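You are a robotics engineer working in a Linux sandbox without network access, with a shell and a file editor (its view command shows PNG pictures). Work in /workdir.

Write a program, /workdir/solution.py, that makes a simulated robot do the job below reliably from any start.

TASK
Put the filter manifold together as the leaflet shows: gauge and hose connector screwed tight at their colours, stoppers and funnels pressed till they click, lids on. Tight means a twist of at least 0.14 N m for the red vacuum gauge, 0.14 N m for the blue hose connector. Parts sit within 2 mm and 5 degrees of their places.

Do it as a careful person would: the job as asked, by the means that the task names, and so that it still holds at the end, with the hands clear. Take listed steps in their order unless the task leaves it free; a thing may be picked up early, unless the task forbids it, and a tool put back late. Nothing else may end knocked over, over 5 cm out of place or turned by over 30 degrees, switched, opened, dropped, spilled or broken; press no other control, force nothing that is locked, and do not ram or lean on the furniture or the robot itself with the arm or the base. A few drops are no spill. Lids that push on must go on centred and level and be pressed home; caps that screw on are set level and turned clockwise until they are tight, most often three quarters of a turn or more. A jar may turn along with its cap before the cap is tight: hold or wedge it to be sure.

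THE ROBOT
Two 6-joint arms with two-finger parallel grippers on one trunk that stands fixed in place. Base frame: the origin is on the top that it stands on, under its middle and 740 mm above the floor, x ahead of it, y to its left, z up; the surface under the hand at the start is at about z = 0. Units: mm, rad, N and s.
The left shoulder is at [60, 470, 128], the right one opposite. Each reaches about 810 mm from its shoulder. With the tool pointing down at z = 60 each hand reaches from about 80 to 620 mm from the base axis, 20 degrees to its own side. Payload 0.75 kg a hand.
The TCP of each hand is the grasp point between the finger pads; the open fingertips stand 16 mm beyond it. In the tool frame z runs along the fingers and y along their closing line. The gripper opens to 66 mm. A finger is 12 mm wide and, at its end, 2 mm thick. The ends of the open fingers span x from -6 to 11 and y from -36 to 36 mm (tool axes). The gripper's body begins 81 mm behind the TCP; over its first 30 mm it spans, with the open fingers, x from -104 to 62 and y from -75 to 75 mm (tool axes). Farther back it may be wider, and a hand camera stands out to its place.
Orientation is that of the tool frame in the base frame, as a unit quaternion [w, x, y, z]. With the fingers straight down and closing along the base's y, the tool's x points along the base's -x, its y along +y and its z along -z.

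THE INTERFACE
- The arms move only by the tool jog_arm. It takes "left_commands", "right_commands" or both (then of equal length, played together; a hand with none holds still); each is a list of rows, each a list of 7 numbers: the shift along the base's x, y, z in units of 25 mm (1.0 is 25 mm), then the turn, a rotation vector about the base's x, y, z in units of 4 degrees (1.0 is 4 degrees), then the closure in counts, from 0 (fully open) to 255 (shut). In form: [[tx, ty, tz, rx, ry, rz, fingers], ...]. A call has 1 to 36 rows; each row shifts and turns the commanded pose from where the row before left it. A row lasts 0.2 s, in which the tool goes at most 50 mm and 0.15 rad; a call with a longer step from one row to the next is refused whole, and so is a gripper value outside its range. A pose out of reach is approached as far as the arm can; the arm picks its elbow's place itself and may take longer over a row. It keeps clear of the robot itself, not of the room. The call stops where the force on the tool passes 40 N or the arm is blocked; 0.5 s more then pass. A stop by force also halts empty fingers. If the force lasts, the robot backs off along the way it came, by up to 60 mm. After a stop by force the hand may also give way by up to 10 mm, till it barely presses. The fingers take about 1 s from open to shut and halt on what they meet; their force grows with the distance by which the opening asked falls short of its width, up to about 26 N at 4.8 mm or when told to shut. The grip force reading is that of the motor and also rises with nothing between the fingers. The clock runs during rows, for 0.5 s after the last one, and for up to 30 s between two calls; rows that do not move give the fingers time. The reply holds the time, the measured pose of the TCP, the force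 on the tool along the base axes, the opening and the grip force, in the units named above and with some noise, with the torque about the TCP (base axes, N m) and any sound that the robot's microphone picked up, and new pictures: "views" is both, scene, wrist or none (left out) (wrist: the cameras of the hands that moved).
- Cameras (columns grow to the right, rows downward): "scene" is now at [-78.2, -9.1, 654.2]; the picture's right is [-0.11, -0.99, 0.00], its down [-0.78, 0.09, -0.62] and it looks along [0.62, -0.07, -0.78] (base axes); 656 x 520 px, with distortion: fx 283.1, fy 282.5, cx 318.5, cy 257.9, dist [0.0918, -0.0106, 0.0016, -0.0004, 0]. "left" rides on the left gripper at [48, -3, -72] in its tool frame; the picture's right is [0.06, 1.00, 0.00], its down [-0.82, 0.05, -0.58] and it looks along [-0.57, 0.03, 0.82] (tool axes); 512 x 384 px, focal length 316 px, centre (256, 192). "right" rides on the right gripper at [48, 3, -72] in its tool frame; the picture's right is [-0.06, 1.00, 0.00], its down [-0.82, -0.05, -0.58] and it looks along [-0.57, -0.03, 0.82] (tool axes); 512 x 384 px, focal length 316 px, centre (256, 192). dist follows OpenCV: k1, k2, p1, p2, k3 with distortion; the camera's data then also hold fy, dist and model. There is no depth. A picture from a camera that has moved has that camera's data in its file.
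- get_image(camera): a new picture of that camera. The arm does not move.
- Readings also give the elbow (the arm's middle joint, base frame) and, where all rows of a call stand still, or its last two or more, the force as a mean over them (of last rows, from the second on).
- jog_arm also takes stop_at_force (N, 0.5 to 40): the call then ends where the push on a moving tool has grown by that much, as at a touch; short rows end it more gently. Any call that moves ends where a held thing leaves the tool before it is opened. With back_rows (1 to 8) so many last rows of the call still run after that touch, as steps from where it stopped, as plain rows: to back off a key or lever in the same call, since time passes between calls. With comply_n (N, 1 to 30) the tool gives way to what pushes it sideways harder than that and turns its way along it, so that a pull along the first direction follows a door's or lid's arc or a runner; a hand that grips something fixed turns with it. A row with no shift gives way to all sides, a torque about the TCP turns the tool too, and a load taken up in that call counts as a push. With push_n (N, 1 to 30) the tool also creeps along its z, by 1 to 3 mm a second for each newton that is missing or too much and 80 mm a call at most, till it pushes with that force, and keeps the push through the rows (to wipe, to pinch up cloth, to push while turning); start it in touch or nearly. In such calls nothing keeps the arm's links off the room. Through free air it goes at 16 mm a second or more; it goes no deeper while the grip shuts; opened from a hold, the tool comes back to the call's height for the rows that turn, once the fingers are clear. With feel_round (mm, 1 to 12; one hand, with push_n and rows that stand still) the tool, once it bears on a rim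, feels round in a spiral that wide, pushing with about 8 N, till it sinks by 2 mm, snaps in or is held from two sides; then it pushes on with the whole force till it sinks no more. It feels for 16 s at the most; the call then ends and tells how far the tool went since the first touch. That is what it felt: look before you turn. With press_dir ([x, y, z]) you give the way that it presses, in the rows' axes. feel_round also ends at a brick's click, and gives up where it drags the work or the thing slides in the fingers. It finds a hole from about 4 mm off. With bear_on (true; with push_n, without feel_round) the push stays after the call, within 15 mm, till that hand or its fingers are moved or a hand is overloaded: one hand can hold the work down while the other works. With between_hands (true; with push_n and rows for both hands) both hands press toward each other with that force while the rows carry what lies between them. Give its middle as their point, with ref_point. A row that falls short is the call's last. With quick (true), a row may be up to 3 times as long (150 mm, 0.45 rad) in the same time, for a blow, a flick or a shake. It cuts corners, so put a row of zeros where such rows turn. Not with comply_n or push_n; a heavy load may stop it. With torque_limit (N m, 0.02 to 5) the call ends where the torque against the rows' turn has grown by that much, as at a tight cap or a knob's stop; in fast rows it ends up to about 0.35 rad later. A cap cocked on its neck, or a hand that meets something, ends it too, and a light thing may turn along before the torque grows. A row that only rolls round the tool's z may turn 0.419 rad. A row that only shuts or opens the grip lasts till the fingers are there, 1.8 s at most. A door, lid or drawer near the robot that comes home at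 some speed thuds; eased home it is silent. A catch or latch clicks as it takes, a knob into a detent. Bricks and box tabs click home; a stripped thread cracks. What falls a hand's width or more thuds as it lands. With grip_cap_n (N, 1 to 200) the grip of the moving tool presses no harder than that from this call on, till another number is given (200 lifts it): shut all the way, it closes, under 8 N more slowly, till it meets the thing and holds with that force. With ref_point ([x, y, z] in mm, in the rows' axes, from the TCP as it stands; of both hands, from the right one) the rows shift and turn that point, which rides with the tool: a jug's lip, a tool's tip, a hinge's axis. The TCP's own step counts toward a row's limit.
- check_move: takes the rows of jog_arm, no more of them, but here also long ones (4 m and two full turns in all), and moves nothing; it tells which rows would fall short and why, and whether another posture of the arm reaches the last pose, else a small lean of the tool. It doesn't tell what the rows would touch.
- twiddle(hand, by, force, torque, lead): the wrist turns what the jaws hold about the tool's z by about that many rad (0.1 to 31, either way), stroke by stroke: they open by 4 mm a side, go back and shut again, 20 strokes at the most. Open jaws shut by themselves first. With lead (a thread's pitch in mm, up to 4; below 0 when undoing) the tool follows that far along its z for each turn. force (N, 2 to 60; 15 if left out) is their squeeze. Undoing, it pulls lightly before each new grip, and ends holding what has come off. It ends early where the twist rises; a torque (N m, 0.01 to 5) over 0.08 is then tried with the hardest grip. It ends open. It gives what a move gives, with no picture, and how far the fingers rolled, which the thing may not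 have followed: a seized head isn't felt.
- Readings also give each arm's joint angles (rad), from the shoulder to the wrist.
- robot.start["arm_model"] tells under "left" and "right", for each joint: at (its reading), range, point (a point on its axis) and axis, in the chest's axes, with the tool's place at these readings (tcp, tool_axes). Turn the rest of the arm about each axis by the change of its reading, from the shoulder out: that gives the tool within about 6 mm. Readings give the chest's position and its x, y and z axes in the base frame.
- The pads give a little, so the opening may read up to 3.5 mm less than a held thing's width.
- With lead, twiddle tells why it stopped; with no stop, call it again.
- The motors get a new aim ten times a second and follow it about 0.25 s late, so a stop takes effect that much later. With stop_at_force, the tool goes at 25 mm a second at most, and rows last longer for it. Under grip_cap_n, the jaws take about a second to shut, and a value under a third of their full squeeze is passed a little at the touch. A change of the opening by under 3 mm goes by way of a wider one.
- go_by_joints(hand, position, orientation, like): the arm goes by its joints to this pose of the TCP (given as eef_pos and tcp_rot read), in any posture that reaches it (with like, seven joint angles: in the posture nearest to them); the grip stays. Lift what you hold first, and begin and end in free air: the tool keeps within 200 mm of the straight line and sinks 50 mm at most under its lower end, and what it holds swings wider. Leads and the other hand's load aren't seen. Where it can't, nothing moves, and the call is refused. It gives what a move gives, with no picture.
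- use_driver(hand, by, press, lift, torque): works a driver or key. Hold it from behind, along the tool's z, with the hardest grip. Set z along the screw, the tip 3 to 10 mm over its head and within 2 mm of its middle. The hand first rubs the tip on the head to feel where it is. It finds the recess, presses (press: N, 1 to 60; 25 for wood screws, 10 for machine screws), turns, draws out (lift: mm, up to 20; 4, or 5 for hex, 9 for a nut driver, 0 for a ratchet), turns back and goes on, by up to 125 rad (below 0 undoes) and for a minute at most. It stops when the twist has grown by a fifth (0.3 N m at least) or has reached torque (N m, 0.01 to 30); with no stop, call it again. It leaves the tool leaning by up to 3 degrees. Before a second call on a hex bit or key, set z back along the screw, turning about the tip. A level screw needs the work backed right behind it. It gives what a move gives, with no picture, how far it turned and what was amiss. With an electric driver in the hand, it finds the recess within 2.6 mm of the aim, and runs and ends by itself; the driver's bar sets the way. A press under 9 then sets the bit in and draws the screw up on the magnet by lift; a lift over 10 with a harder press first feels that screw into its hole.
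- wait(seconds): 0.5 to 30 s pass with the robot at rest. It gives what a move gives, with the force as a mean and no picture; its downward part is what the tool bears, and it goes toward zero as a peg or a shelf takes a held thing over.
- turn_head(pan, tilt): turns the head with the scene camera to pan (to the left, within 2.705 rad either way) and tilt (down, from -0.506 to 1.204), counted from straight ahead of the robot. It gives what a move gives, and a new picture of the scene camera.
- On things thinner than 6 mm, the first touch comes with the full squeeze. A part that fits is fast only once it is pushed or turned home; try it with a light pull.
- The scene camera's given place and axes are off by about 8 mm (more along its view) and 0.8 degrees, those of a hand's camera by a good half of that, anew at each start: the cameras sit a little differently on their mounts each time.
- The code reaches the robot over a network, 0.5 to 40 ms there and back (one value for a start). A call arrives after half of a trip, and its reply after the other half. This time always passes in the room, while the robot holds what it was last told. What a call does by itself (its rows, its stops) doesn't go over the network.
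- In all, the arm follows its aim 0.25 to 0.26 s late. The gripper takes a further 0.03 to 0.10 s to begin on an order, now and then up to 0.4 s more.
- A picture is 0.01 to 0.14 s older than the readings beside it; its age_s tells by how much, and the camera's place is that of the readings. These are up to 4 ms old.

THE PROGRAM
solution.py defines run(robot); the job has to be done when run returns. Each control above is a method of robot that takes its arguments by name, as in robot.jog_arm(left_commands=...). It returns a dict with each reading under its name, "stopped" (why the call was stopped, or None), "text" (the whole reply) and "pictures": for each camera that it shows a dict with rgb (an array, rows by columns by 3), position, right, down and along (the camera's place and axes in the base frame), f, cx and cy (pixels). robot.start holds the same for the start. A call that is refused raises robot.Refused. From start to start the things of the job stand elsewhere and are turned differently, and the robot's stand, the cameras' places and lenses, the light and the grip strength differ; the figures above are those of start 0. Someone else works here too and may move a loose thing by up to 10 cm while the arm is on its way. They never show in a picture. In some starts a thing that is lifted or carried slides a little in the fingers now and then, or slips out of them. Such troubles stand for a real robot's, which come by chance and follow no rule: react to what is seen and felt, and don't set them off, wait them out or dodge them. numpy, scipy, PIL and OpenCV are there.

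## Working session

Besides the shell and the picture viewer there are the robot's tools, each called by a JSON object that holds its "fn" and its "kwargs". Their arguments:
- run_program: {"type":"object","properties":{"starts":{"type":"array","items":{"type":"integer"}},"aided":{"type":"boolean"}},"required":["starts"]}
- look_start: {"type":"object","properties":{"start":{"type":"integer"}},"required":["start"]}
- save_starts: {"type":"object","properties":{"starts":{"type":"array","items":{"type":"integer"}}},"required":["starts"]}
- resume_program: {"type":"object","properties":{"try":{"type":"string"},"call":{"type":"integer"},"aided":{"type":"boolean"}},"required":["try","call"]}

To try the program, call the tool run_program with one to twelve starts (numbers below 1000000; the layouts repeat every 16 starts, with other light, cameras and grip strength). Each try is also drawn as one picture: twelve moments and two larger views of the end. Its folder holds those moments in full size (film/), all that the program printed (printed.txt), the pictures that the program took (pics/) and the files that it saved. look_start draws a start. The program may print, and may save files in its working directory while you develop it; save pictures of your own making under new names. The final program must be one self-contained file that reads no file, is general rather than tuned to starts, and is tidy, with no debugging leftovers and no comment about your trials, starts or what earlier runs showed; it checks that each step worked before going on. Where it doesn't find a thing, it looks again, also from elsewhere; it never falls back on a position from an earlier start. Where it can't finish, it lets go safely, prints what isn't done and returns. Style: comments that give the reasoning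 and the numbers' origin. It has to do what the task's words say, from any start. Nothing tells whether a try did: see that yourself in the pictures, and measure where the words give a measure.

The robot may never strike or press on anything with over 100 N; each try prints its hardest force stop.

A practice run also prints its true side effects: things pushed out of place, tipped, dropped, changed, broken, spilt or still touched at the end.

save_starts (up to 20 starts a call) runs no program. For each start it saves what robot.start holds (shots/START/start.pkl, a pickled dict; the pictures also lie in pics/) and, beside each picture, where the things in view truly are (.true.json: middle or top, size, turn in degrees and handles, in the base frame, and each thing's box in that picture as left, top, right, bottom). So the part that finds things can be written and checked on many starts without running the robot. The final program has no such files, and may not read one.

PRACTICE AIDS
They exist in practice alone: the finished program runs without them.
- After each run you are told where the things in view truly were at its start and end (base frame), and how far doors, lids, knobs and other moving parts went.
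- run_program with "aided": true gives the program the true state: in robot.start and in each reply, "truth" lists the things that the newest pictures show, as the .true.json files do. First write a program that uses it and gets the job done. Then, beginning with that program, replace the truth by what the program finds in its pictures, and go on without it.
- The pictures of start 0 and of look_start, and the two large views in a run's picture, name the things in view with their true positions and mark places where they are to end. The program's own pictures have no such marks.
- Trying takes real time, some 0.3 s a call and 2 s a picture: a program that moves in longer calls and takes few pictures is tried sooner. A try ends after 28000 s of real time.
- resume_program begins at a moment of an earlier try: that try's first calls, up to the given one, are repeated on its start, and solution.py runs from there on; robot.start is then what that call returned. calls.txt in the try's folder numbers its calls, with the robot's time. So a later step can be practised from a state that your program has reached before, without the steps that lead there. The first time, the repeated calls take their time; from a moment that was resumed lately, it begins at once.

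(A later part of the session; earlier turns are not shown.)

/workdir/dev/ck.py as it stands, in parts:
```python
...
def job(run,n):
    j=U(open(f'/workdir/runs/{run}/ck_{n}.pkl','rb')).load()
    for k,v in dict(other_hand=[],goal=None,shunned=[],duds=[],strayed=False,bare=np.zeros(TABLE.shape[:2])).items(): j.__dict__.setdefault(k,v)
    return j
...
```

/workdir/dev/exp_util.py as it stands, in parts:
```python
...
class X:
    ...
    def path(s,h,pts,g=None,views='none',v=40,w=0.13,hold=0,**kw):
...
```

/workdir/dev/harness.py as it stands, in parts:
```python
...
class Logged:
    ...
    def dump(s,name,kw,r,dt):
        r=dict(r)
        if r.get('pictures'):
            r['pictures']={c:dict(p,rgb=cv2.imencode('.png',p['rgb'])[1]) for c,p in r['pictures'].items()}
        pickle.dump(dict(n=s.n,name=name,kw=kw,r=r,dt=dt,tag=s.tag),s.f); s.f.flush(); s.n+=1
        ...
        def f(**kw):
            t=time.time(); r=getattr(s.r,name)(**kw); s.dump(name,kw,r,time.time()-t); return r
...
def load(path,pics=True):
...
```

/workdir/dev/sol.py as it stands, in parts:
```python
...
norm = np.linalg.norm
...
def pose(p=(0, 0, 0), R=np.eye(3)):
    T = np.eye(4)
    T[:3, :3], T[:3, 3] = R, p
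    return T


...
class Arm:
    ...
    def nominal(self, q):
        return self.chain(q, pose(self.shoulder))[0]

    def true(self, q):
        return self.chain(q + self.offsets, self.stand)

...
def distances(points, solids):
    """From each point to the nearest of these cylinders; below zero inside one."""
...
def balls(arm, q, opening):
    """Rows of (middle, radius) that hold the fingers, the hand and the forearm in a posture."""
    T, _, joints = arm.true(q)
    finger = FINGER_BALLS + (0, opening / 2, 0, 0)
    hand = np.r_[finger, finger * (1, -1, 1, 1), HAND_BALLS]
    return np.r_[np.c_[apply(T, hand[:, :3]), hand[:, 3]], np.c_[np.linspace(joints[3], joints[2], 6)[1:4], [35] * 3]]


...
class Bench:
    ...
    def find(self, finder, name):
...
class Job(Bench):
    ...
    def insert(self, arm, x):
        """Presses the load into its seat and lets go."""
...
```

```bash
cd /workdir && cat dev/src/40_arm.py; cat dev/t_mc.py; cat dev/ck.py
```

```text
# ---------------------------------------------------------------- the arms

# Link lengths, from robot.start["arm_model"]. The upper arm stands BEND off its joint's zero.
UPPER_ARM, BEND, FOREARM, HAND = 305.94, 0.1974, 300.0, 199.7
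OPEN = 66.0
# Joint ranges with some room to spare. The wrist stays bent one way, clear of where its two rolls line up.
LOWEST = np.array([-2.9, -1.7, 0.15, -2.6, 0.3, -2.9])
HIGHEST = np.array([2.9, 1.15, 3.0, 2.6, 2.12, 2.9])
# Friction keeps a joint behind its command by about this, rising and falling; refined as the arm moves.
TRAIL = np.array([[2.5, 10, 3, 3, 2, 3], [-2.5, -10, -11, -2, -4, -3]]) * 1e-3
# Sag and friction of the shoulder grow with the weight's lever, here in lengths of the upper arm.
SAG = np.outer((-0.014, -0.030), (0, 1, 0, 0, 0, 0))
# The joints' stiffness in N mm per rad, from the lag and the force when the fingers press on the table.
STIFFNESS = np.array([60, 240, 230, 20, 85, 10]) * 1e3
# In a fine move these errors count alike: sideways, height, tilt, and roll, which round parts hardly mind.
CARE = np.array([0.2, 0.2, 1.5, 0.01, 0.01, 0.06])
PADS = (TIP_X, 0, 10)                             # where the fingers hold things, in the tool frame


class Jolt(Exception):
    """A move did not run to its end."""


class Arm:
    """One arm: its true pose as far as it is known, and moves that allow for the joints' friction."""

    def __init__(self, robot, side, sounds):
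        self.robot, self.side, self.sounds = robot, side, sounds
        self.sign = 1 if side == "left" else -1
        self.mirror = np.diag([1.0, -self.sign, 1, 1])       # the left arm mirrors the right one
        self.shoulder = np.array([60.0, 470 * self.sign, 128])
        # What the calibration finds: the joints' zero errors, the stand's pose, the camera's pose on the hand.
        self.offsets, self.stand = np.zeros(6), pose(self.shoulder)
        self.read(robot.start)
        self.mount = inv(self.read_pose) @ camera_pose(robot.start["pictures"][side])
        self.aim, self.heading, self.trail = self.q.copy(), np.zeros(6), TRAIL.copy()
        self.closure = 0

    def read(self, reply):
        self.reply = reply
        self.q = np.delete(reply[self.side + "_joint angles"], 2)        # the third reading is no joint
        self.read_pose = pose(reply[self.side + "_eef_pos"], from_quaternion(reply[self.side + "_tcp_rot"]))
        self.width = reply[self.side + "_width"]
        self.sounds += str(reply.get("heard", "")).replace(",", " ").split()
        self.force = np.array(reply.get(self.side + "_mean force", reply[self.side + "_ft_force"]))
        self.twist = -self.read_pose[:3, 2] @ reply[self.side + "_torque"]      # against a clockwise turn

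    def chain(self, q, stand):
        """The tool's pose, the joints' axes and a point on each axis."""
        waist = rot(0, 0, q[0])
        elbow = waist @ [np.sin(q[1] + BEND), 0, np.cos(q[1] + BEND)] * UPPER_ARM
        fore = waist @ rot(0, q[1] + q[2], 0)
        wrist = elbow + fore[:, 2] * FOREARM
        rolled = fore @ rot(0, 0, q[3])
        R = rolled @ rot(0, q[4], 0) @ rot(0, 0, q[5])
        axes = np.array([UP, waist[:, 1], waist[:, 1], fore[:, 2], rolled[:, 1], R[:, 2]])
        frame = stand @ self.mirror
        return (frame @ pose(wrist + R[:, 2] * HAND, R) @ self.mirror, -self.sign * axes @ frame[:3, :3].T,
                apply(frame, [0 * UP, 0 * UP, elbow, wrist, wrist, wrist]))

    def nominal(self, q):
        return self.chain(q, pose(self.shoulder))[0]

    def true(self, q):
        return self.chain(q + self.offsets, self.stand)

    def tool(self):
        """The tool's true pose. The pose reading is finer than the joint readings, so it is the one corrected."""
        return self.true(self.q)[0] @ inv(self.nominal(self.q)) @ self.read_pose

    def jacobian(self, q, point):
        _, axes, points = self.true(q)
        return np.c_[cross(axes, point - points), axes].T

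    def solve(self, T):
        """The joint readings at which the tool truly has this pose, or None."""
        T = self.mirror @ inv(self.stand) @ T @ self.mirror
        wrist = T[:3, 3] - T[:3, 2] * HAND
        d = norm(wrist)
        if not 170 < d < UPPER_ARM + FOREARM - 6:
            return None
        slope = np.arctan2(norm(wrist[:2]), wrist[2])
        upper = slope - np.arccos((UPPER_ARM ** 2 + d * d - FOREARM ** 2) / (2 * UPPER_ARM * d)) - BEND
        fore = slope + np.arccos((FOREARM ** 2 + d * d - UPPER_ARM ** 2) / (2 * FOREARM * d))
        waist = np.arctan2(wrist[1], wrist[0])
        W = rot(0, -fore, 0) @ rot(0, 0, -waist) @ T[:3, :3]
        q = np.array([waist, upper, fore - upper, np.arctan2(W[1, 2], W[0, 2]), np.arccos(W[2, 2].clip(-1, 1)),
                      np.arctan2(W[2, 1], -W[2, 0])]) - self.offsets
        return q if (q > LOWEST).all() and (q < HIGHEST).all() else None

    def line(self, A, B):
        """Joint readings along the straight way from pose A to pose B, or None."""
        d = gap(B, A)
        count = int(max(norm(d[:3]) / 20, norm(d[3:]) / 0.1)) + 1
        qs = [self.solve(nudge(A, d * (k + 1) / count)) for k in range(count)]
        if all(q is not None for q in qs) and abs(np.diff(qs, axis=0)).max(initial=0) < 0.5:
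            return qs

    def send(self, aims, speed=40.0, rest=0, **options):
        """Commands these joint values in turn, at up to `speed` mm a row, and rests for some rows."""
        rows = []
        for aim in aims:
            for count in itertools.count(1):
                poses = [self.nominal(q) for q in np.linspace(self.aim, aim, count + 1)]
                steps = [gap(B, A) for A, B in zip(poses, poses[1:])]
                if all(norm(d[:3]) <= speed and norm(d[3:]) <= 0.14 for d in steps):
                    break
            rows += [[*map(float, np.r_[d[:3] / 25, d[3:] / rad(4)]), self.closure] for d in steps]
            self.aim = np.array(aim)
        rows += [[0] * 6 + [self.closure]] * rest
        while rows:
            extra = {name: value for name, value in options.items() if name != "views" or len(rows) <= 36}
            self.read(self.robot.jog_arm(**{self.side + "_commands": rows[:36]}, **extra))
            rows = rows[36:]
            if self.reply["stopped"] or "out of reach" in self.reply["text"]:
                self.aim, self.heading = self.q.copy(), np.zeros(6)      # the robot now commands what it measures
                raise Jolt(self.reply["stopped"] or "out of reach")

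    def trails(self, q):
        return self.trail + SAG * (np.sin([q[1] + BEND, q[1] + q[2], q[1] + q[2] + q[4]]) @ (1, 0.55, 0.2))

    def move(self, qs, **options):
        """Goes through these joint readings. A joint that turns round or goes far is led by its trail."""
        lead, last, turned, aims = self.aim - self.q, self.q, self.q, []
        for q in qs:
            way = np.sign(q - last) * (abs(q - last) > 5e-4)             # less is within the readings' step
            reverses = (way != 0) & (way != self.heading)
            turned, self.heading = np.where(reverses, last, turned), np.where(reverses, way, self.heading)
            lead = np.where(reverses | (abs(q - turned) > 0.03), np.where(self.heading > 0, *self.trails(q)), lead)
            last = np.where(way != 0, q, last)
            aims.append(last + lead)
        self.send(aims, **options)
        if "torque_limit" not in options:         # a hand that turns something is held back by more than friction
            for row, expected, way in zip(self.trail, self.trails(self.q), (1, -1)):
                ran = (self.heading == way) & ((self.q - turned) * way > 0.02)
                row += 0.25 * ran * (self.aim - self.q - expected).clip(-0.01, 0.01)

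    def glide(self, T, **options):
        qs = self.line(self.tool(), T)
        if qs is None:
            raise Jolt("no straight way")
        self.move(qs, **options)

    def miss(self, T, point):
        """What a point of the tool lacks of pose T, and how it follows the joints."""
        tool = self.tool()
        return gap(T @ pose(point), tool @ pose(point)), self.jacobian(self.q, apply(tool, point))

    def creep(self, T, point=PADS, **options):
        """A fine move toward pose T, in which one point of the tool matters most.

        The shoulder sticks over 15 mm at the tool when it turns round, and the elbow over 5 mm. So
        they rather stand still, and the wrist takes up the error with a slight tilt.
        """
        miss, J = self.miss(T, point)
        miss, J = miss / CARE, J / CARE[:, None]
        steps = [np.linalg.lstsq(J * (1, a, b, 1, 1, 1), miss, rcond=None)[0] for a in (1, 0) for b in (1, 0)]
        step = min(steps, key=lambda d: norm(J @ d - miss) ** 2 + (d * self.heading < -5e-4) @ (0, 3, 2, 0, 0, 0))
        self.move([self.q + step], **{"speed": 8, "rest": 1, **options})

    def lean(self, T, force, point=PADS, **options):
        """Presses straight down by so much harder, and steers sideways toward pose T so as not to bend the work.

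        A command that merely lies deeper would push sideways as well, since the joints give unequally.
        """
        miss, J = self.miss(T, point)
        steer = np.linalg.solve(J, miss * (0.6, 0.6, 0, 0.4, 0.4, 0))
        self.send([self.aim + steer - force * J[2] / STIFFNESS], **{"speed": 5, "rest": 2, **options})

    def anchor(self):
        """Rows only shift the command; this sets it outright, so that it is known. For free air."""
        aim = self.q + self.trails(self.q).mean(0)
        T = self.nominal(aim)
        self.read(self.robot.go_by_joints(hand=self.side, like=np.insert(self.q, 2, 0).tolist(),
                                          position=T[:3, 3].tolist(), orientation=to_quaternion(T[:3, :3])))
        self.aim, self.heading = aim, np.zeros(6)

    def spread(self, opening):
        """Sets the opening that the next rows ask for."""
        self.closure = int(round(255 * (1 - min(opening, OPEN) / OPEN)))

    def grip(self, opening):
        self.spread(opening)
        self.send([], rest=3)
        self.send([], rest=1)                     # the gripper may be up to half a second late

    def view(self):
        """What the hand's camera shows now, with the fingers blanked out."""
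        if self.side not in (self.reply.get("pictures") or {}):
            self.read(self.robot.get_image(camera=self.side))
        tool = self.tool()
        view = View(self.reply["pictures"][self.side], tool @ self.mount)
        view.hidden = view.shadow(moved(fingers(self.width), tool), 5)
        return view


# ---------------------------------------------------------------- calibration

class Calibration:
    """A Kalman filter over the errors of both arms and the head camera, and over the manifold's pose.

    Each arm has 18 numbers: joint zeros, camera mount and stand. Then come six for the head camera
    and six for the manifold, which serves as the calibration target.
    """
    FIRST = dict(left=0, right=18)
    HEAD, PLACE = np.s_[36:42], np.s_[42:48]
    FLAT = np.array([1, 1, 0.02, 0.02, 0.02, 1])                 # the manifold stands flat on the table

    def __init__(self, arms):
        self.arms, self.head, self.manifold = arms, pose(), None
        arm = [.025, .01, .01, .05, .025, .04] + [5, 5, 6] + [.01] * 3 + [1, 1, 2.5, .006, .006, .001]
        self.cov = np.diag(np.array(arm * 2 + [8, 8, 12] + [.014] * 3 + [1] * 6) ** 2)

    def put_manifold(self, T, shift, turn):
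        self.manifold = flattened(T)
        self.cov[self.PLACE], self.cov[:, self.PLACE] = 0, 0
        self.unsettle(shift, turn)

    def unsettle(self, shift, turn):
        """The manifold is light, so it may have slid whenever it was touched."""
        self.cov[self.PLACE, self.PLACE] += doubt(shift * self.FLAT[:3], turn * self.FLAT[3:])

    def effect(self, view, point, arm=None, rides=False):
        """How each error seems to move a thing at `point`, which stands still or rides with the hand."""
        J = np.zeros((6, 48))
        camera = -lever(point - view.pose[:3, 3])
        if arm is None:
            J[:, self.HEAD] = camera @ np.kron(np.eye(2), (view.pose @ inv(self.head))[:3, :3])
            return J
        i = self.FIRST[arm.side]
        J[:, i + 6:i + 12] = camera @ np.kron(np.eye(2), arm.tool()[:3, :3])
        if not rides:
            J[:, i:i + 6], J[:, i + 12:i + 18] = -arm.jacobian(arm.q, point), -lever(point - arm.shoulder)
        return J

    def measure(self, view, model, T, J, noise, least, hidden=None):
        """Fits a model that is expected at T and, if the fit is good, learns from where it shows."""
        cov = J @ self.cov @ J.T
        cov = cov + np.diag(cov.diagonal()) * 0.05 ** 2 + noise      # J itself is off by some 5 %
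        fit = view.fit(model, T, cov, hidden)
        if fit.quality < least or fit.count < 30:  # a scrap of outline suits anything
            return None
        gain = self.cov @ J.T @ np.linalg.inv(cov)
        d = gain @ gap(fit.pose, T)
        self.cov = self.cov - gain @ (cov - fit.cov) @ gain.T
        for arm in self.arms:
            joints, mount, stand = d[self.FIRST[arm.side]:][:18].reshape(3, 6)
            arm.offsets, arm.mount, arm.stand = arm.offsets + joints, nudge(arm.mount, mount), nudge(arm.stand, stand)
        self.head = nudge(self.head, d[self.HEAD])
        if self.manifold is not None:
            self.manifold = nudge(self.manifold, d[self.PLACE])
        return fit

    def see_fingers(self, arm):
        view, tool = arm.view(), arm.tool()
        bows = view.shadow(moved(fingers(arm.width)[1::2], tool), 12)        # only the wedges are exact
        return self.measure(view, fingers(arm.width)[::2], tool, self.effect(view, tool[:3, 3], arm, True),
                            doubt(0.2, 0.003), 0.85, bows)

    def see_manifold(self, view, model, arm=None):
        """Returns the manifold's pose as it seems from this view, which is what counts for a hand near by."""
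        J = self.effect(view, self.manifold[:3, 3], arm)
        J[:, self.PLACE] = np.eye(6)
        # What no calibration explains: 0.5 mm and 0.15 degrees at the hand.
        noise = doubt(0.5, 0.003, view.pose[:3, 3] - self.manifold[:3, 3])
        return self.measure(view, model, self.manifold, J, noise, 0.5)


import sys,glob,os,time,copy; sys.path.insert(0,'/workdir/dev')
from ck import *
O=pickle.load(open('/workdir/tmp/layouts.pkl','rb')); pool={}
for L in O.values():
    for k,t in L: pool.setdefault(k,[]).append(np.array(t['centre'][:2]))
runs=sorted(glob.glob('/workdir/runs/020_*'))
for seed in range(int(sys.argv[1]),int(sys.argv[2])):
    rng=np.random.default_rng(seed); d=runs[seed%12]; run=os.path.basename(d); n=min(int(f.split("_")[-1][:-4]) for f in glob.glob(d+"/ck_*"))
    j=with_head(job(run,n),run,n); j.head_view=lambda *a: None; j.latched={}; t0=time.time()
    j.calibration.manifold=nudge(j.calibration.manifold,np.r_[rng.uniform(-15,15,2),0,0,0,rng.uniform(-.15,.15)]); M=j.calibration.manifold
    j.loose=[]
    for k in KINDS:
        for x in SEATS[k]:
            for _ in range(500):
                p=np.array([rng.uniform(110,330),rng.uniform(-500,-130)]) if k in THREADED else pool[k][rng.integers(len(pool[k]))]+rng.uniform(-1,1,2)*(3 if k=='frit' else 20)
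                lean=rad(rng.choice(KINDS[k].leans)) if KINDS[k].leans and k!='lid' and rng.random()<dict(gauge=.25,connector=.35,funnel=.01).get(k,.06) else 0
                part=Part(k,lying(k,np.r_[p,12 if k=='frit' else 3],lean,rng.uniform(0,7)))
                if distances(apply(part.pose,SHAPES[k].points),j.solids()[1:]).min()>13: break
            j.loose.append(part)
    out=[]
    for k in KINDS:
        xs=list(SEATS[k])
        while xs:
            src=np.mean([p.middle() for p in j.loose if p.kind==k],0); x=max(xs,key=lambda x:norm(apply(M,(x,0,0))-src)); xs.remove(x)
            for hop in range(5):
                parts=[p for p in j.loose if p.kind==k]; seat=M@j.seat(k,x)
                try: move,rest=j.plan(parts,seat)
                except Trouble:
                    out.append('FAIL %s x%.0f %s'%(k,x,[(tuple(p.middle()[:2].round().astype(int).tolist()),round(np.degrees(angle(p.pose[:3,2],UP)))) for p in parts])); pickle.dump((run,n,M,j.loose+parts[:1],j.fitted,k,x),open(f'/workdir/tmp/mc_{seed}_{k}.pkl','wb')); break
                c=j.pick_options(*move)[0]; j.loose.remove(move.part)
                if rest is None:
                    c2=j.place_options(move.arm,Part(k,inv(hold(k,0,move.tilt))),seat)[0]
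                    if c+c2>8 or abs(move.tilt)>OVERTURNED: out.append('%s %s%.0f %.0f+%.0f@%s'%(k,move.arm.side[0],np.degrees(move.tilt),c,c2,move.part.middle()[:2].round().astype(int).tolist()))
                    break
                out.append('relay %s'%k); j.loose.append(Part(k,rest))
            else: out.append('LOOP '+k); j.loose.pop()
            j.fitted[k,x]=Part(k,j.seat(k,x))
            if k in THREADED:
                c=min(j.stroke_cost(a,k,x,t) for a in j.arms for t in rad([0,7,11,15,20,25]))
                if c>6: out.append('screw %s %.0f'%(k,c))
    print(seed,run[9:],'%.0fs'%(time.time()-t0),' | '.join(out),flush=True)
import sys,pickle; sys.path.insert(0,'/workdir/dev')
from sol import *
from harness import load
np.set_printoptions(precision=1,suppress=True,linewidth=200)
class U(pickle.Unpickler):
    def persistent_load(s,p): return None if p in('robot','pic') else SHAPES[p[6:]]
def job(run,n):
    j=U(open(f'/workdir/runs/{run}/ck_{n}.pkl','rb')).load()
    for k,v in dict(other_hand=[],goal=None,shunned=[],duds=[],strayed=False,bare=np.zeros(TABLE.shape[:2])).items(): j.__dict__.setdefault(k,v)
    return j
def with_head(j,run,n):
    L=load(f'/workdir/runs/{run}/log.pkl',pics=False)
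    H=[e for e in L if e['name']=='turn_head' and e['kw']['pan']==0]; e=min(H,key=lambda e:abs(e['n']-n))
    pic=dict(e['r']['pictures']['scene']); pic['rgb']=cv2.imdecode(pic['rgb'],1)
    class R:
        def turn_head(s,**k): return dict(pictures=dict(scene=pic))
    j.robot=R(); j.busy=None; j.head_view(*GLANCES[0]); return j
def views(run):
    out=[]
    with open(f'/workdir/runs/{run}/views.pkl','rb') as f:
        while True:
            try: out.append(U(f).load())
            except EOFError: return out
```

```bash
cd /workdir && cat dev/t_body.py; cat dev/harness.py | head -60; ls runs | tail -30
```

```text
def _assemble(self):
    import pickle
    for arm in self.arms:
        arm.anchor(); self.park(arm)
    rng=np.random.default_rng(1); out=[]
    for arm in self.arms:
        k=0
        while k<220:
            r=rng.uniform(110,260); b=-arm.sign*rad(rng.uniform(-20,100)); z=rng.uniform(10,120)
            T=pose(arm.shoulder*(1,1,0)+rot(0,0,b)@(r,0,z),hand_axes(rng.uniform(0,6.28),rad(rng.uniform(-50,50))))
            q=arm.solve(T)
            if q is None: continue
            room=clearance(arm,q,50,np.array(self.furniture[3:]))
            if not -5<room<70 or strain(q)>8: continue
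            k+=1
            poses=[arm.nominal(p) for p in np.linspace(arm.aim,q,9)]
            rows=[[*map(float,np.r_[d[:3]/25,d[3:]/rad(4)]),60] for d in [gap(B,A) for A,B in zip(poses,poses[1:])]]
            try: t=self.robot.check_move(**{arm.side+'_commands':rows})['text']
            except self.robot.Refused as e: t='REF '+str(e)
            out.append((arm.side,q,room,t))
    pickle.dump(out,open('body.pkl','wb'))
Job.assemble=_assemble
import pickle, time, numpy as np, cv2
from kin import *
class Logged:
    def __init__(s,robot):
        s.r=robot; s.start=robot.start; s.Refused=robot.Refused; s.f=open('log.pkl','wb'); s.n=0; s.tag=''
        s.dump('start',{},robot.start,0)
    def dump(s,name,kw,r,dt):
        r=dict(r)
        if r.get('pictures'):
            r['pictures']={c:dict(p,rgb=cv2.imencode('.png',p['rgb'])[1]) for c,p in r['pictures'].items()}
        pickle.dump(dict(n=s.n,name=name,kw=kw,r=r,dt=dt,tag=s.tag),s.f); s.f.flush(); s.n+=1
    def __getattr__(s,name):
        def f(**kw):
            t=time.time(); r=getattr(s.r,name)(**kw); s.dump(name,kw,r,time.time()-t); return r
        return f
def load(path,pics=True):
    out=[]
    with open(path,'rb') as f:
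        while True:
            try: e=pickle.load(f)
            except (EOFError,pickle.UnpicklingError): break
            if pics:
                for p in (e['r'].get('pictures') or {}).values(): p['rgb']=cv2.imdecode(p['rgb'],1)
            out.append(e)
    return out
021_start104
021_start105
021_start106
021_start109
021_start110
021_start96
021_start97
021_start98
022_start112
022_start113
022_start114
022_start115
022_start116
022_start117
022_start118
022_start119
022_start120
022_start121
022_start122
022_start123
023_start101
023_start114
023_start116
023_start118
023_start119
023_start120
023_start123
023_start134
023_start135
023_start98
```

```bash
cd /workdir && ls runs/*/body.pkl; cat > dev/t_body2.py <<'E'
import sys,glob,pickle; sys.path.insert(0,'/workdir/dev')
from ck import *
np.set_printoptions(precision=2,suppress=True,linewidth=200)
rows=[]
j=job('023_start135',min(int(f.split('_')[-1][:-4]) for f in glob.glob('/workdir/runs/023_start135/ck_*')))
sh=np.array(j.furniture[3:7])
print(sh)
for d in sorted(glob.glob('/workdir/runs/02[0-3]_*')+glob.glob('/workdir/runs/01[6-9]_*')):
    try: L=load(d+'/log.pkl',pics=False)
    except Exception as e: continue
    for e in L:
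        if e['name']!='jog_arm': continue
        side='left' if 'left_commands' in e['kw'] else 'right'
        arm=j.arms[side=='right']; q=np.delete(e['r'][side+'_joint angles'],2)
        T=arm.nominal(q)
        if norm((T[:3,3]-arm.shoulder)[:2])>330: continue
        bad="robot's body" in e['r']['text']
        rows.append((d[-12:],e['n'],side,q,bad,e['r'][side+'_width'],e['r']['text'] if bad else ''))
pickle.dump(rows,open('/workdir/tmp/body2.pkl','wb'))
print(len(rows),sum(r[4] for r in rows))
for r in rows:
    if r[4]: 
        i=r[6].find('out of reach'); print(r[:3],r[3],r[5],r[6][max(0,i-80):i+140].replace('\n',' '))
E
python dev/t_body2.py
```

```text
runs/018_start73/body.pkl
[[  60.   470.    12.5    0.     0.     1.   105.    12.5]
 [  60.   470.    80.     0.     0.     1.    88.    80. ]
 [  60.  -470.    12.5    0.     0.     1.   105.    12.5]
 [  60.  -470.    80.     0.     0.     1.    88.    80. ]]
6947 18
('/017_start73', 284, 'left') [ 0.1  -0.19  2.61  0.58  1.2  -2.45] 50.0 7, 0.0, 2.608, 0.579, 1.197, -2.454] left_elbow: [62.2, 471.4, 432.4] left hand out of reach, approached as far as the arm can: row 2 (row 2: the arm would meet the robot's body; short by 9.0 mm and 0.0 rad) right_eef_po
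('/017_start73', 292, 'left') [ 0.16 -0.14  2.63  0.62  1.12 -2.48] 50.0 1, 0.0, 2.632, 0.625, 1.117, -2.478] left_elbow: [77.3, 466.5, 432.4] left hand out of reach, approached as far as the arm can: row 1 (row 1: the arm would meet the robot's body; short by 4.0 mm and 0.0 rad) right_eef_po
('/017_start73', 307, 'left') [ 0.22 -0.34  2.59  0.46  1.26 -1.72] 50.1 35, 0.0, 2.59, 0.461, 1.258, -1.721] left_elbow: [20.1, 479.4, 433.3] left hand out of reach, approached as far as the arm can: row 25 (row 25: the arm would meet the robot's body; short by 3.0 mm and 0.087 rad) right_ee
('/017_start73', 312, 'left') [ 0.04 -0.31  2.59  0.53  1.29 -2.23] 50.1 7, 0.0, 2.592, 0.534, 1.288, -2.234] left_elbow: [26.8, 472.6, 433.7] left hand out of reach, approached as far as the arm can: row 5 (row 5: the arm would meet the robot's body; short by 3.0 mm and 0.035 rad) right_eef_
('/017_start73', 317, 'left') [-0.01 -0.3   2.59  0.55  1.3  -2.35] 50.1 0.302, 0.0, 2.59, 0.55, 1.3, -2.351] left_elbow: [23.6, 470.8, 430.2] left hand out of reach, approached as far as the arm can: row 3 (row 3: the arm would meet the robot's body; short by 14.0 mm and 0.035 rad) right_eef
('/017_start73', 322, 'left') [-0.01 -0.3   2.59  0.56  1.29 -2.38] 50.1 7, 0.0, 2.594, 0.557, 1.295, -2.384] left_elbow: [27.5, 469.8, 430.7] left hand out of reach, approached as far as the arm can: row 3 (row 3: the arm would meet the robot's body; short by 12.0 mm and 0.0 rad) right_eef_p
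('/017_start73', 327, 'left') [-0.01 -0.3   2.59  0.56  1.3  -2.38] 50.1 4, 0.0, 2.594, 0.555, 1.297, -2.384] left_elbow: [27.5, 468.3, 432.4] left hand out of reach, approached as far as the arm can: row 3 (row 3: the arm would meet the robot's body; short by 14.0 mm and 0.0 rad) right_eef_p
('/017_start73', 332, 'left') [-0.02 -0.3   2.59  0.55  1.3  -2.39] 50.1 3, 0.0, 2.592, 0.553, 1.304, -2.393] left_elbow: [29.4, 469.5, 433.3] left hand out of reach, approached as far as the arm can: row 3 (row 3: the arm would meet the robot's body; short by 14.0 mm and 0.0 rad) right_eef_p
('/017_start73', 337, 'left') [-0.02 -0.3   2.59  0.56  1.3  -2.39] 50.1 8, 0.0, 2.594, 0.557, 1.299, -2.389] left_elbow: [31.2, 471.8, 430.8] left hand out of reach, approached as far as the arm can: row 3 (row 3: the arm would meet the robot's body; short by 14.0 mm and 0.0 rad) right_eef_p
('/021_start98', 404, 'left') [ 0.53 -0.48  2.68  0.06  0.93  0.45] 49.9 76, 0.0, 2.684, 0.059, 0.929, 0.45] left_elbow: [-13.2, 515.7, 422.5] left hand out of reach, approached as far as the arm can: row 1 (row 1: the arm would meet the robot's body; short by 6.0 mm and 0.0 rad) right_eef_po
('022_start113', 159, 'right') [ 0.12 -0.49  2.79  0.04  0.66  0.13] 40.0 0.0, 2.787, 0.045, 0.663, 0.126] right_elbow: [-26.2, -480.6, 421.5] right hand out of reach, approached as far as the arm can: row 1 (row 1: the arm would meet the robot's body; short by 3.0 mm and 0.0 rad) right joints
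('022_start114', 521, 'left') [ 0.53 -0.48  2.69  0.07  0.94  0.4 ] 49.7 2, 0.0, 2.688, 0.066, 0.939, 0.403] left_elbow: [-16.1, 512.3, 424.1] left hand out of reach, approached as far as the arm can: row 1 (row 1: the arm would meet the robot's body; short by 5.0 mm and 0.0 rad) right_eef_po
('022_start114', 533, 'left') [ 1.23 -0.35  2.67 -0.45  1.05  0.02] 50.1 4, 0.0, 2.667, -0.452, 1.047, 0.023] left_elbow: [43.7, 515.5, 431.3] left hand out of reach, approached as far as the arm can: row 1 (row 1: the arm would meet the robot's body; short by 8.0 mm and 0.017 rad) right_eef_
('023_start135', 156, 'right') [ 1.11 -0.16  2.66 -0.83  1.2   2.48] 39.6 0.0, 2.656, -0.834, 1.197, 2.478] right_elbow: [66.8, -460.7, 437.3] right hand out of reach, approached as far as the arm can: row 36 (row 36: the arm would meet the robot's body; short by 5.0 mm and 0.0 rad) right join
('023_start135', 164, 'right') [ 0.91 -0.25  2.71 -0.82  0.96 -0.8 ] 39.6  0.0, 2.71, -0.82, 0.963, -0.803] right_elbow: [51.6, -481.9, 432.5] right hand out of reach, approached as far as the arm can: row 2 (row 2: the arm would meet the robot's body; short by 9.0 mm and 0.017 rad) right join
('023_start135', 172, 'right') [ 0.87 -0.25  2.72 -0.85  0.95  2.33] 39.6 0.0, 2.721, -0.855, 0.955, 2.335] right_elbow: [50.7, -481.0, 429.7] right hand out of reach, approached as far as the arm can: row 2 (row 2: the arm would meet the robot's body; short by 3.0 mm and 0.0 rad) right joints
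('023_start135', 181, 'right') [ 1.09 -0.11  2.68 -0.87  1.15  2.54] 39.6 0.0, 2.677, -0.873, 1.154, 2.538] right_elbow: [69.5, -446.6, 433.0] right hand out of reach, approached as far as the arm can: row 1 (row 1: the arm would meet the robot's body; short by 6.0 mm and 0.0 rad) right joints
('023_start135', 190, 'right') [ 0.85 -0.19  2.68 -0.82  0.96 -0.88] 39.6 .0, 2.683, -0.817, 0.956, -0.876] right_elbow: [63.3, -469.5, 433.8] right hand out of reach, approached as far as the arm can: row 1 (row 1: the arm would meet the robot's body; short by 3.0 mm and 0.017 rad) right join
```

```bash
cd /workdir && cat > dev/t_body3.py <<'E'
import sys,glob,pickle; sys.path.insert(0,'/workdir/dev')
from ck import *
np.set_printoptions(precision=2,suppress=True,linewidth=200)
rows=pickle.load(open('/workdir/tmp/body2.pkl','rb'))
j=job('023_start135',min(int(f.split('_')[-1][:-4]) for f in glob.glob('/workdir/runs/023_start135/ck_*')))
for a in j.arms: a.offsets=np.zeros(6); a.stand=pose(a.shoulder)
sh=np.array(j.furniture[3:7])
def feats(side,q,w):
    arm=j.arms[side=='right']; b=balls(arm,q,w); d=distances(b[:,:3],sh)-b[:,3]; k=d.argmin()
    T,_,J=arm.true(q); wr=J[3]-arm.shoulder
    return d[k],k-26,b[k,:3]-arm.shoulder*(1,1,0),norm(wr),norm(wr[:2]),wr[2]
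for r in rows:
    if r[4]: print(r[:3],r[3],*[np.round(f,0) for f in feats(r[2],r[3],r[5])])
G=[(feats(r[2],r[3],r[5]),r) for r in rows if not r[4] and r[3][2]>2.3]
print(len(G))
G.sort(key=lambda g:g[0][0])
for f,r in G[:60:2]: print('ok',r[:3],r[3],*[np.round(x,0) for x in f])
B=pickle.load(open('/workdir/runs/018_start73/body.pkl','rb'))
R=[(feats(s,q,50),q,"body" in t) for s,q,room,t in B]
for lo in range(-10,80,5):
    S=[r for r in R if lo<=r[0][0]<lo+5]; print(lo,len(S),sum(r[2] for r in S))
print('by q3')
for lo in np.arange(2.2,3,.05):
    S=[r for r in R if lo<=r[1][2]<lo+.05]; print(round(lo,2),len(S),sum(r[2] for r in S))
E
python dev/t_body3.py
```

```text
('/017_start73', 284, 'left') [ 0.1  -0.19  2.61  0.58  1.2  -2.45] 6.0 0 [107. -39. 138.] 217.0 201.0 80.0
('/017_start73', 292, 'left') [ 0.16 -0.14  2.63  0.62  1.12 -2.48] 7.0 0 [104. -49. 124.] 210.0 199.0 67.0
('/017_start73', 307, 'left') [ 0.22 -0.34  2.59  0.46  1.26 -1.72] 2.0 5 [ 93. -54. 171.] 222.0 191.0 113.0
('/017_start73', 312, 'left') [ 0.04 -0.31  2.59  0.53  1.29 -2.23] 1.0 0 [101. -37. 168.] 221.0 193.0 108.0
('/017_start73', 317, 'left') [-0.01 -0.3   2.59  0.55  1.3  -2.35] 0.0 0 [104. -28. 165.] 222.0 194.0 107.0
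('/017_start73', 322, 'left') [-0.01 -0.3   2.59  0.56  1.29 -2.38] -0.0 0 [104. -26. 162.] 221.0 194.0 105.0
('/017_start73', 327, 'left') [-0.01 -0.3   2.59  0.56  1.3  -2.38] -0.0 0 [104. -26. 163.] 221.0 193.0 107.0
('/017_start73', 332, 'left') [-0.02 -0.3   2.59  0.55  1.3  -2.39] -0.0 0 [105. -24. 163.] 221.0 194.0 106.0
('/017_start73', 337, 'left') [-0.02 -0.3   2.59  0.56  1.3  -2.39] -0.0 0 [104. -26. 162.] 221.0 194.0 105.0
('/021_start98', 404, 'left') [ 0.53 -0.48  2.68  0.06  0.93  0.45] 13.0 10 [ 82. -82. 127.] 195.0 157.0 116.0
('022_start113', 159, 'right') [ 0.12 -0.49  2.79  0.04  0.66  0.13] 4.0 10 [105.  25.  97.] 165.0 136.0 93.0
('022_start114', 521, 'left') [ 0.53 -0.48  2.69  0.07  0.94  0.4 ] 9.0 10 [ 79. -79. 127.] 194.0 156.0 116.0
('022_start114', 533, 'left') [ 1.23 -0.35  2.67 -0.45  1.05  0.02] 16.0 10 [ 87. -81. 133.] 200.0 173.0 99.0
('023_start135', 156, 'right') [ 1.11 -0.16  2.66 -0.83  1.2   2.48] 10.0 5 [ 86.  80. 120.] 203.0 192.0 66.0
('023_start135', 164, 'right') [ 0.91 -0.25  2.71 -0.82  0.96 -0.8 ] 8.0 4 [ 99.  59. 111.] 188.0 173.0 72.0
('023_start135', 172, 'right') [ 0.87 -0.25  2.72 -0.85  0.95  2.33] 7.0 5 [103.  52. 110.] 184.0 170.0 70.0
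('023_start135', 181, 'right') [ 1.09 -0.11  2.68 -0.87  1.15  2.54] 9.0 5 [ 88.  76. 107.] 197.0 190.0 53.0
('023_start135', 190, 'right') [ 0.85 -0.19  2.68 -0.82  0.96 -0.88] 15.0 4 [109.  57. 110.] 195.0 184.0 66.0
2694
ok ('/017_start78', 462, 'right') [-0.5  -0.85  2.51 -0.07  1.47 -0.43] -5.0 -18 [ 88. -22. 159.] 243.0 112.0 216.0
ok ('/017_start78', 124, 'right') [-0.45 -0.85  2.52 -0.07  1.47 -0.43] -4.0 -18 [ 89. -18. 158.] 243.0 113.0 215.0
ok ('/017_start78', 187, 'right') [-0.49 -0.85  2.51 -0.06  1.47 -0.42] -3.0 -18 [ 89. -21. 160.] 244.0 113.0 217.0
ok ('/017_start78', 682, 'right') [-0.46 -0.84  2.51 -0.07  1.47 -0.43] -3.0 -18 [ 90. -20. 160.] 245.0 115.0 217.0
ok ('/017_start78', 400, 'right') [-0.48 -0.84  2.51 -0.06  1.47 -0.44] -3.0 -18 [ 90. -21. 160.] 245.0 114.0 217.0
ok ('/017_start78', 40, 'right') [ 0.52 -0.81  2.53 -0.07  1.42 -0.4 ] -2.0 -16 [ 65.  68. 167.] 238.0 122.0 205.0
ok ('022_start113', 162, 'right') [ 0.13 -0.66  2.7   0.04  0.94  0.15] -2.0 10 [ 98.  25. 142.] 191.0 132.0 138.0
ok ('/017_start66', 352, 'left') [ 0.81 -0.53  2.75 -0.18  0.84  0.5 ] -2.0 10 [ 68. -75. 113.] 176.0 139.0 108.0
ok ('022_start113', 155, 'right') [ 0.21 -0.64  2.7  -0.04  0.93  0.26] -1.0 10 [ 97.  29. 139.] 190.0 133.0 135.0
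ok ('/017_start73', 328, 'left') [-0.01 -0.3   2.6   0.56  1.3  -2.38] -1.0 0 [104. -26. 163.] 220.0 193.0 106.0
ok ('/017_start73', 323, 'left') [-0.01 -0.3   2.6   0.56  1.29 -2.38] -0.0 0 [104. -27. 162.] 220.0 194.0 105.0
ok ('/017_start66', 347, 'left') [ 0.76 -0.55  2.7  -0.12  0.95  0.42] -0.0 10 [ 70. -75. 130.] 191.0 147.0 123.0
ok ('/017_start73', 318, 'left') [-0.01 -0.3   2.59  0.55  1.3  -2.35] -0.0 0 [104. -28. 164.] 221.0 194.0 107.0
ok ('/017_start73', 313, 'left') [ 0.04 -0.3   2.59  0.54  1.29 -2.24] 1.0 0 [101. -37. 167.] 221.0 193.0 107.0
ok ('023_start135', 174, 'right') [ 0.97 -0.33  2.69 -0.75  1.09  2.28] 1.0 5 [ 89.  63. 132.] 194.0 172.0 92.0
ok ('023_start135', 166, 'right') [ 1.01 -0.34  2.68 -0.72  1.1  -0.85] 1.0 4 [ 84.  70. 133.] 197.0 173.0 94.0
ok ('/017_start66', 75, 'right') [ 1.15 -0.69  2.66  0.07  0.98 -0.26] 2.0 10 [ 47.  94. 157.] 203.0 131.0 155.0
ok ('/017_start66', 49, 'left') [-0.69 -0.83  2.48 -0.05  1.47 -0.46] 3.0 -5 [ 87.  41. 165.] 251.0 117.0 222.0
ok ('/017_start78', 85, 'left') [-0.91 -0.77  2.44 -0.02  1.65  0.03] 3.0 -11 [ 76.  51. 145.] 264.0 134.0 227.0
ok ('/017_start65', 34, 'right') [-0.01 -0.71  2.49  0.02  1.4  -0.87] 3.0 -16 [ 93.  23. 172.] 250.0 143.0 206.0
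ok ('/017_start65', 33, 'right') [ 0.35 -0.69  2.48  0.02  1.38  0.89] 4.0 -3 [ 97.  18. 170.] 252.0 147.0 205.0
ok ('/017_start78', 875, 'left') [-0.69 -0.82  2.48 -0.03  1.49 -0.46] 4.0 -5 [ 89.  36. 168.] 254.0 121.0 223.0
ok ('/017_start78', 249, 'left') [-0.67 -0.83  2.48 -0.03  1.49 -0.44] 4.0 -5 [ 90.  34. 168.] 253.0 119.0 223.0
ok ('/017_start78', 471, 'left') [-0.78 -0.76  2.45 -0.02  1.46 -0.89] 4.0 -5 [ 77.  56. 169.] 261.0 134.0 224.0
ok ('022_start113', 160, 'right') [ 0.12 -0.49  2.79  0.04  0.66  0.13] 4.0 10 [105.  25.  97.] 165.0 136.0 93.0
ok ('022_start113', 158, 'right') [ 0.12 -0.49  2.79  0.04  0.66  0.13] 4.0 10 [105.  25.  97.] 165.0 136.0 94.0
ok ('/017_start78', 741, 'right') [-0.24 -0.83  2.5  -0.07  1.46  0.52] 5.0 -5 [ 75. -65. 164.] 245.0 117.0 216.0
ok ('/017_start78', 114, 'left') [-0.25 -0.82  2.48 -0.03  1.49  0.54] 5.0 -20 [ 80.  56. 157.] 254.0 120.0 224.0
ok ('/017_start78', 186, 'right') [-0.25 -0.83  2.51 -0.07  1.46  0.52] 5.0 -5 [ 75. -65. 163.] 245.0 117.0 216.0
ok ('023_start135', 148, 'right') [ 0.7  -0.56  2.65 -0.36  0.95  1.38] 5.0 5 [107.  36. 164.] 204.0 152.0 136.0
-10 20 15
-5 21 14
0 20 9
5 27 8
10 27 4
15 17 2
20 21 2
25 34 1
30 26 0
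35 31 0
40 22 0
45 18 0
50 14 0
55 9 0
60 15 0
65 14 0
70 6 0
75 6 0
by q3
2.2 10 0
2.25 11 0
2.3 23 0
2.35 19 1
2.4 34 1
2.45 49 6
2.5 63 9
2.55 66 6
2.6 48 15
2.65 55 28
2.7 35 12
2.75 7 5
2.8 0 0
2.85 0 0
2.9 0 0
2.95 0 0
```

```bash
cd /workdir && grep -n "def ramp" -A4 dev/src/*.py; ls runs/023_start135/ck_* | tr '\n' ' '; grep -n "plan\|pick\|TROUBLE\|STEP" runs/023_start135/notes.txt | cut -c1-170; cat dev/ed.py
```

```text
dev/src/35_finding.py:9:def ramp(x, low, high):
dev/src/35_finding.py-10-    return np.clip((x - low) / (high - low), 0, 1)
dev/src/35_finding.py-11-
dev/src/35_finding.py-12-
dev/src/35_finding.py-13-@functools.lru_cache(4)
runs/023_start135/ck_145.pkl runs/023_start135/ck_146.pkl runs/023_start135/ck_151.pkl runs/023_start135/ck_160.pkl runs/023_start135/ck_168.pkl runs/023_start135/ck_176.pkl runs/023_start135/ck_185.pkl runs/023_start135/ck_194.pkl runs/023_start135/ck_208.pkl runs/023_start135/ck_21.pkl runs/023_start135/ck_220.pkl runs/023_start135/ck_337.pkl runs/023_start135/ck_70.pkl runs/023_start135/ck_86.pkl 36:21 STEP gauge -138.3 clock 76.9
94:60 plan direct 4.3 ('right', array([ 238., -240.,   20.]), -30)
95:60 pick gauge right tilt -30
157:146 STEP connector 138.3 clock 506.8
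159:146 plan direct 1.3 ('right', array([ 251., -407.,    6.]), 20)
160:146 pick connector right tilt 20
163:147 TROUBLE connector 138.3 Trouble('the connector is not where it was')
169:155 plan direct 5.8 ('right', array([ 290., -450.,   20.]), -40)
170:155 pick connector right tilt -40
172:156 TROUBLE connector 138.3 Jolt('out of reach')
174:160 plan direct 7.4 ('right', array([ 290., -450.,   20.]), 50)
176:162 plan by [315.  30.   0.] 7.4 + 4.1 ('right', 50)
177:162 plan by [180.  90.   0.] 7.5 + 4.1 ('right', 50)
178:162 plan by [135.  15.   0.] 7.4 + 4.1 ('right', 50)
179:162 plan by [225.   0.   0.] 8.5 + 4.1 ('right', -30)
180:162 plan by [ 90. 105.   0.] 7.5 + 4.2 ('right', 50)
181:162 plan by [  90. -105.    0.] 7.8 + 4.2 ('right', 50)
182:162 pick connector right tilt 50
185:164 TROUBLE connector 138.3 Jolt('out of reach')
187:168 plan direct 7.5 ('right', array([ 289., -450.,   20.]), -50)
189:170 plan by [315.  30.   0.] 8.2 + 4.1 ('right', -30)
190:170 plan by [180.  90.   0.] 8.3 + 4.1 ('right', -30)
191:170 plan by [135.  15.   0.] 8.1 + 4.1 ('right', -30)
192:170 plan by [225.   0.   0.] 8.1 + 4.1 ('right', -30)
193:170 plan by [ 90. 105.   0.] 8.3 + 4.2 ('right', -30)
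194:170 plan by [  90. -105.    0.] 8.1 + 4.2 ('right', -30)
195:170 pick connector right tilt -50
198:172 TROUBLE connector 138.3 Jolt('out of reach')
200:176 plan direct 9.2 ('right', array([ 288., -449.,   19.]), -40)
202:178 plan by [315.  30.   0.] 9.2 + 4.1 ('right', -40)
203:178 plan by [180.  90.   0.] 9.3 + 4.1 ('right', -40)
204:178 plan by [135.  15.   0.] 9.2 + 4.1 ('right', -40)
205:178 plan by [225.   0.   0.] 9.1 + 4.1 ('right', -40)
206:178 plan by [ 90. 105.   0.] 9.3 + 4.2 ('right', -40)
207:178 plan by [  90. -105.    0.] 9.1 + 4.2 ('right', -40)
208:178 pick connector right tilt -40
211:181 TROUBLE connector 138.3 Jolt('out of reach')
213:185 plan direct 10.8 ('right', array([ 288., -450.,   19.]), 50)
215:187 plan by [315.  30.   0.] 10.6 + 4.1 ('right', 60)
216:187 plan by [180.  90.   0.] 10.8 + 4.1 ('right', 60)
217:187 plan by [135.  15.   0.] 10.6 + 4.1 ('right', 60)
218:187 plan by [225.   0.   0.] 12.1 + 4.1 ('right', -40)
219:187 plan by [ 90. 105.   0.] 10.7 + 4.2 ('right', 60)
220:187 plan by [  90. -105.    0.] 11.2 + 4.2 ('right', 50)
221:187 pick connector right tilt 50
225:190 TROUBLE connector 138.3 Jolt('out of reach')
231:198 plan direct 10.9 ('right', array([ 290., -449.,   19.]), -50)
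233:200 plan by [315.  30.   0.] 10.6 + 4.1 ('right', 60)
234:200 plan by [180.  90.   0.] 10.7 + 4.1 ('right', 60)
235:200 plan by [135.  15.   0.] 10.5 + 4.1 ('right', 60)
236:200 plan by [225.   0.   0.] 11.9 + 4.1 ('right', -40)
237:200 plan by [ 90. 105.   0.] 10.7 + 4.2 ('right', 60)
238:200 plan by [  90. -105.    0.] 11.9 + 4.2 ('right', -40)
239:200 pick connector right tilt -50
def sub(name,old,new,count=1):
    import glob
    p=glob.glob(f'/workdir/dev/src/{name}*.py')[0]; s=open(p).read()
    assert s.count(old)==count,(name,s.count(old),old[:60])
    open(p,'w').write(s.replace(old,new))
def between(name,start,end,new):
    import glob
    p=glob.glob(f'/workdir/dev/src/{name}*.py')[0]; s=open(p).read()
    assert s.count(start)==1,(name,s.count(start),start); i=s.index(start); j=s.index(end,i+1) if end else len(s)
    open(p,'w').write(s[:i]+new+s[j:])
```

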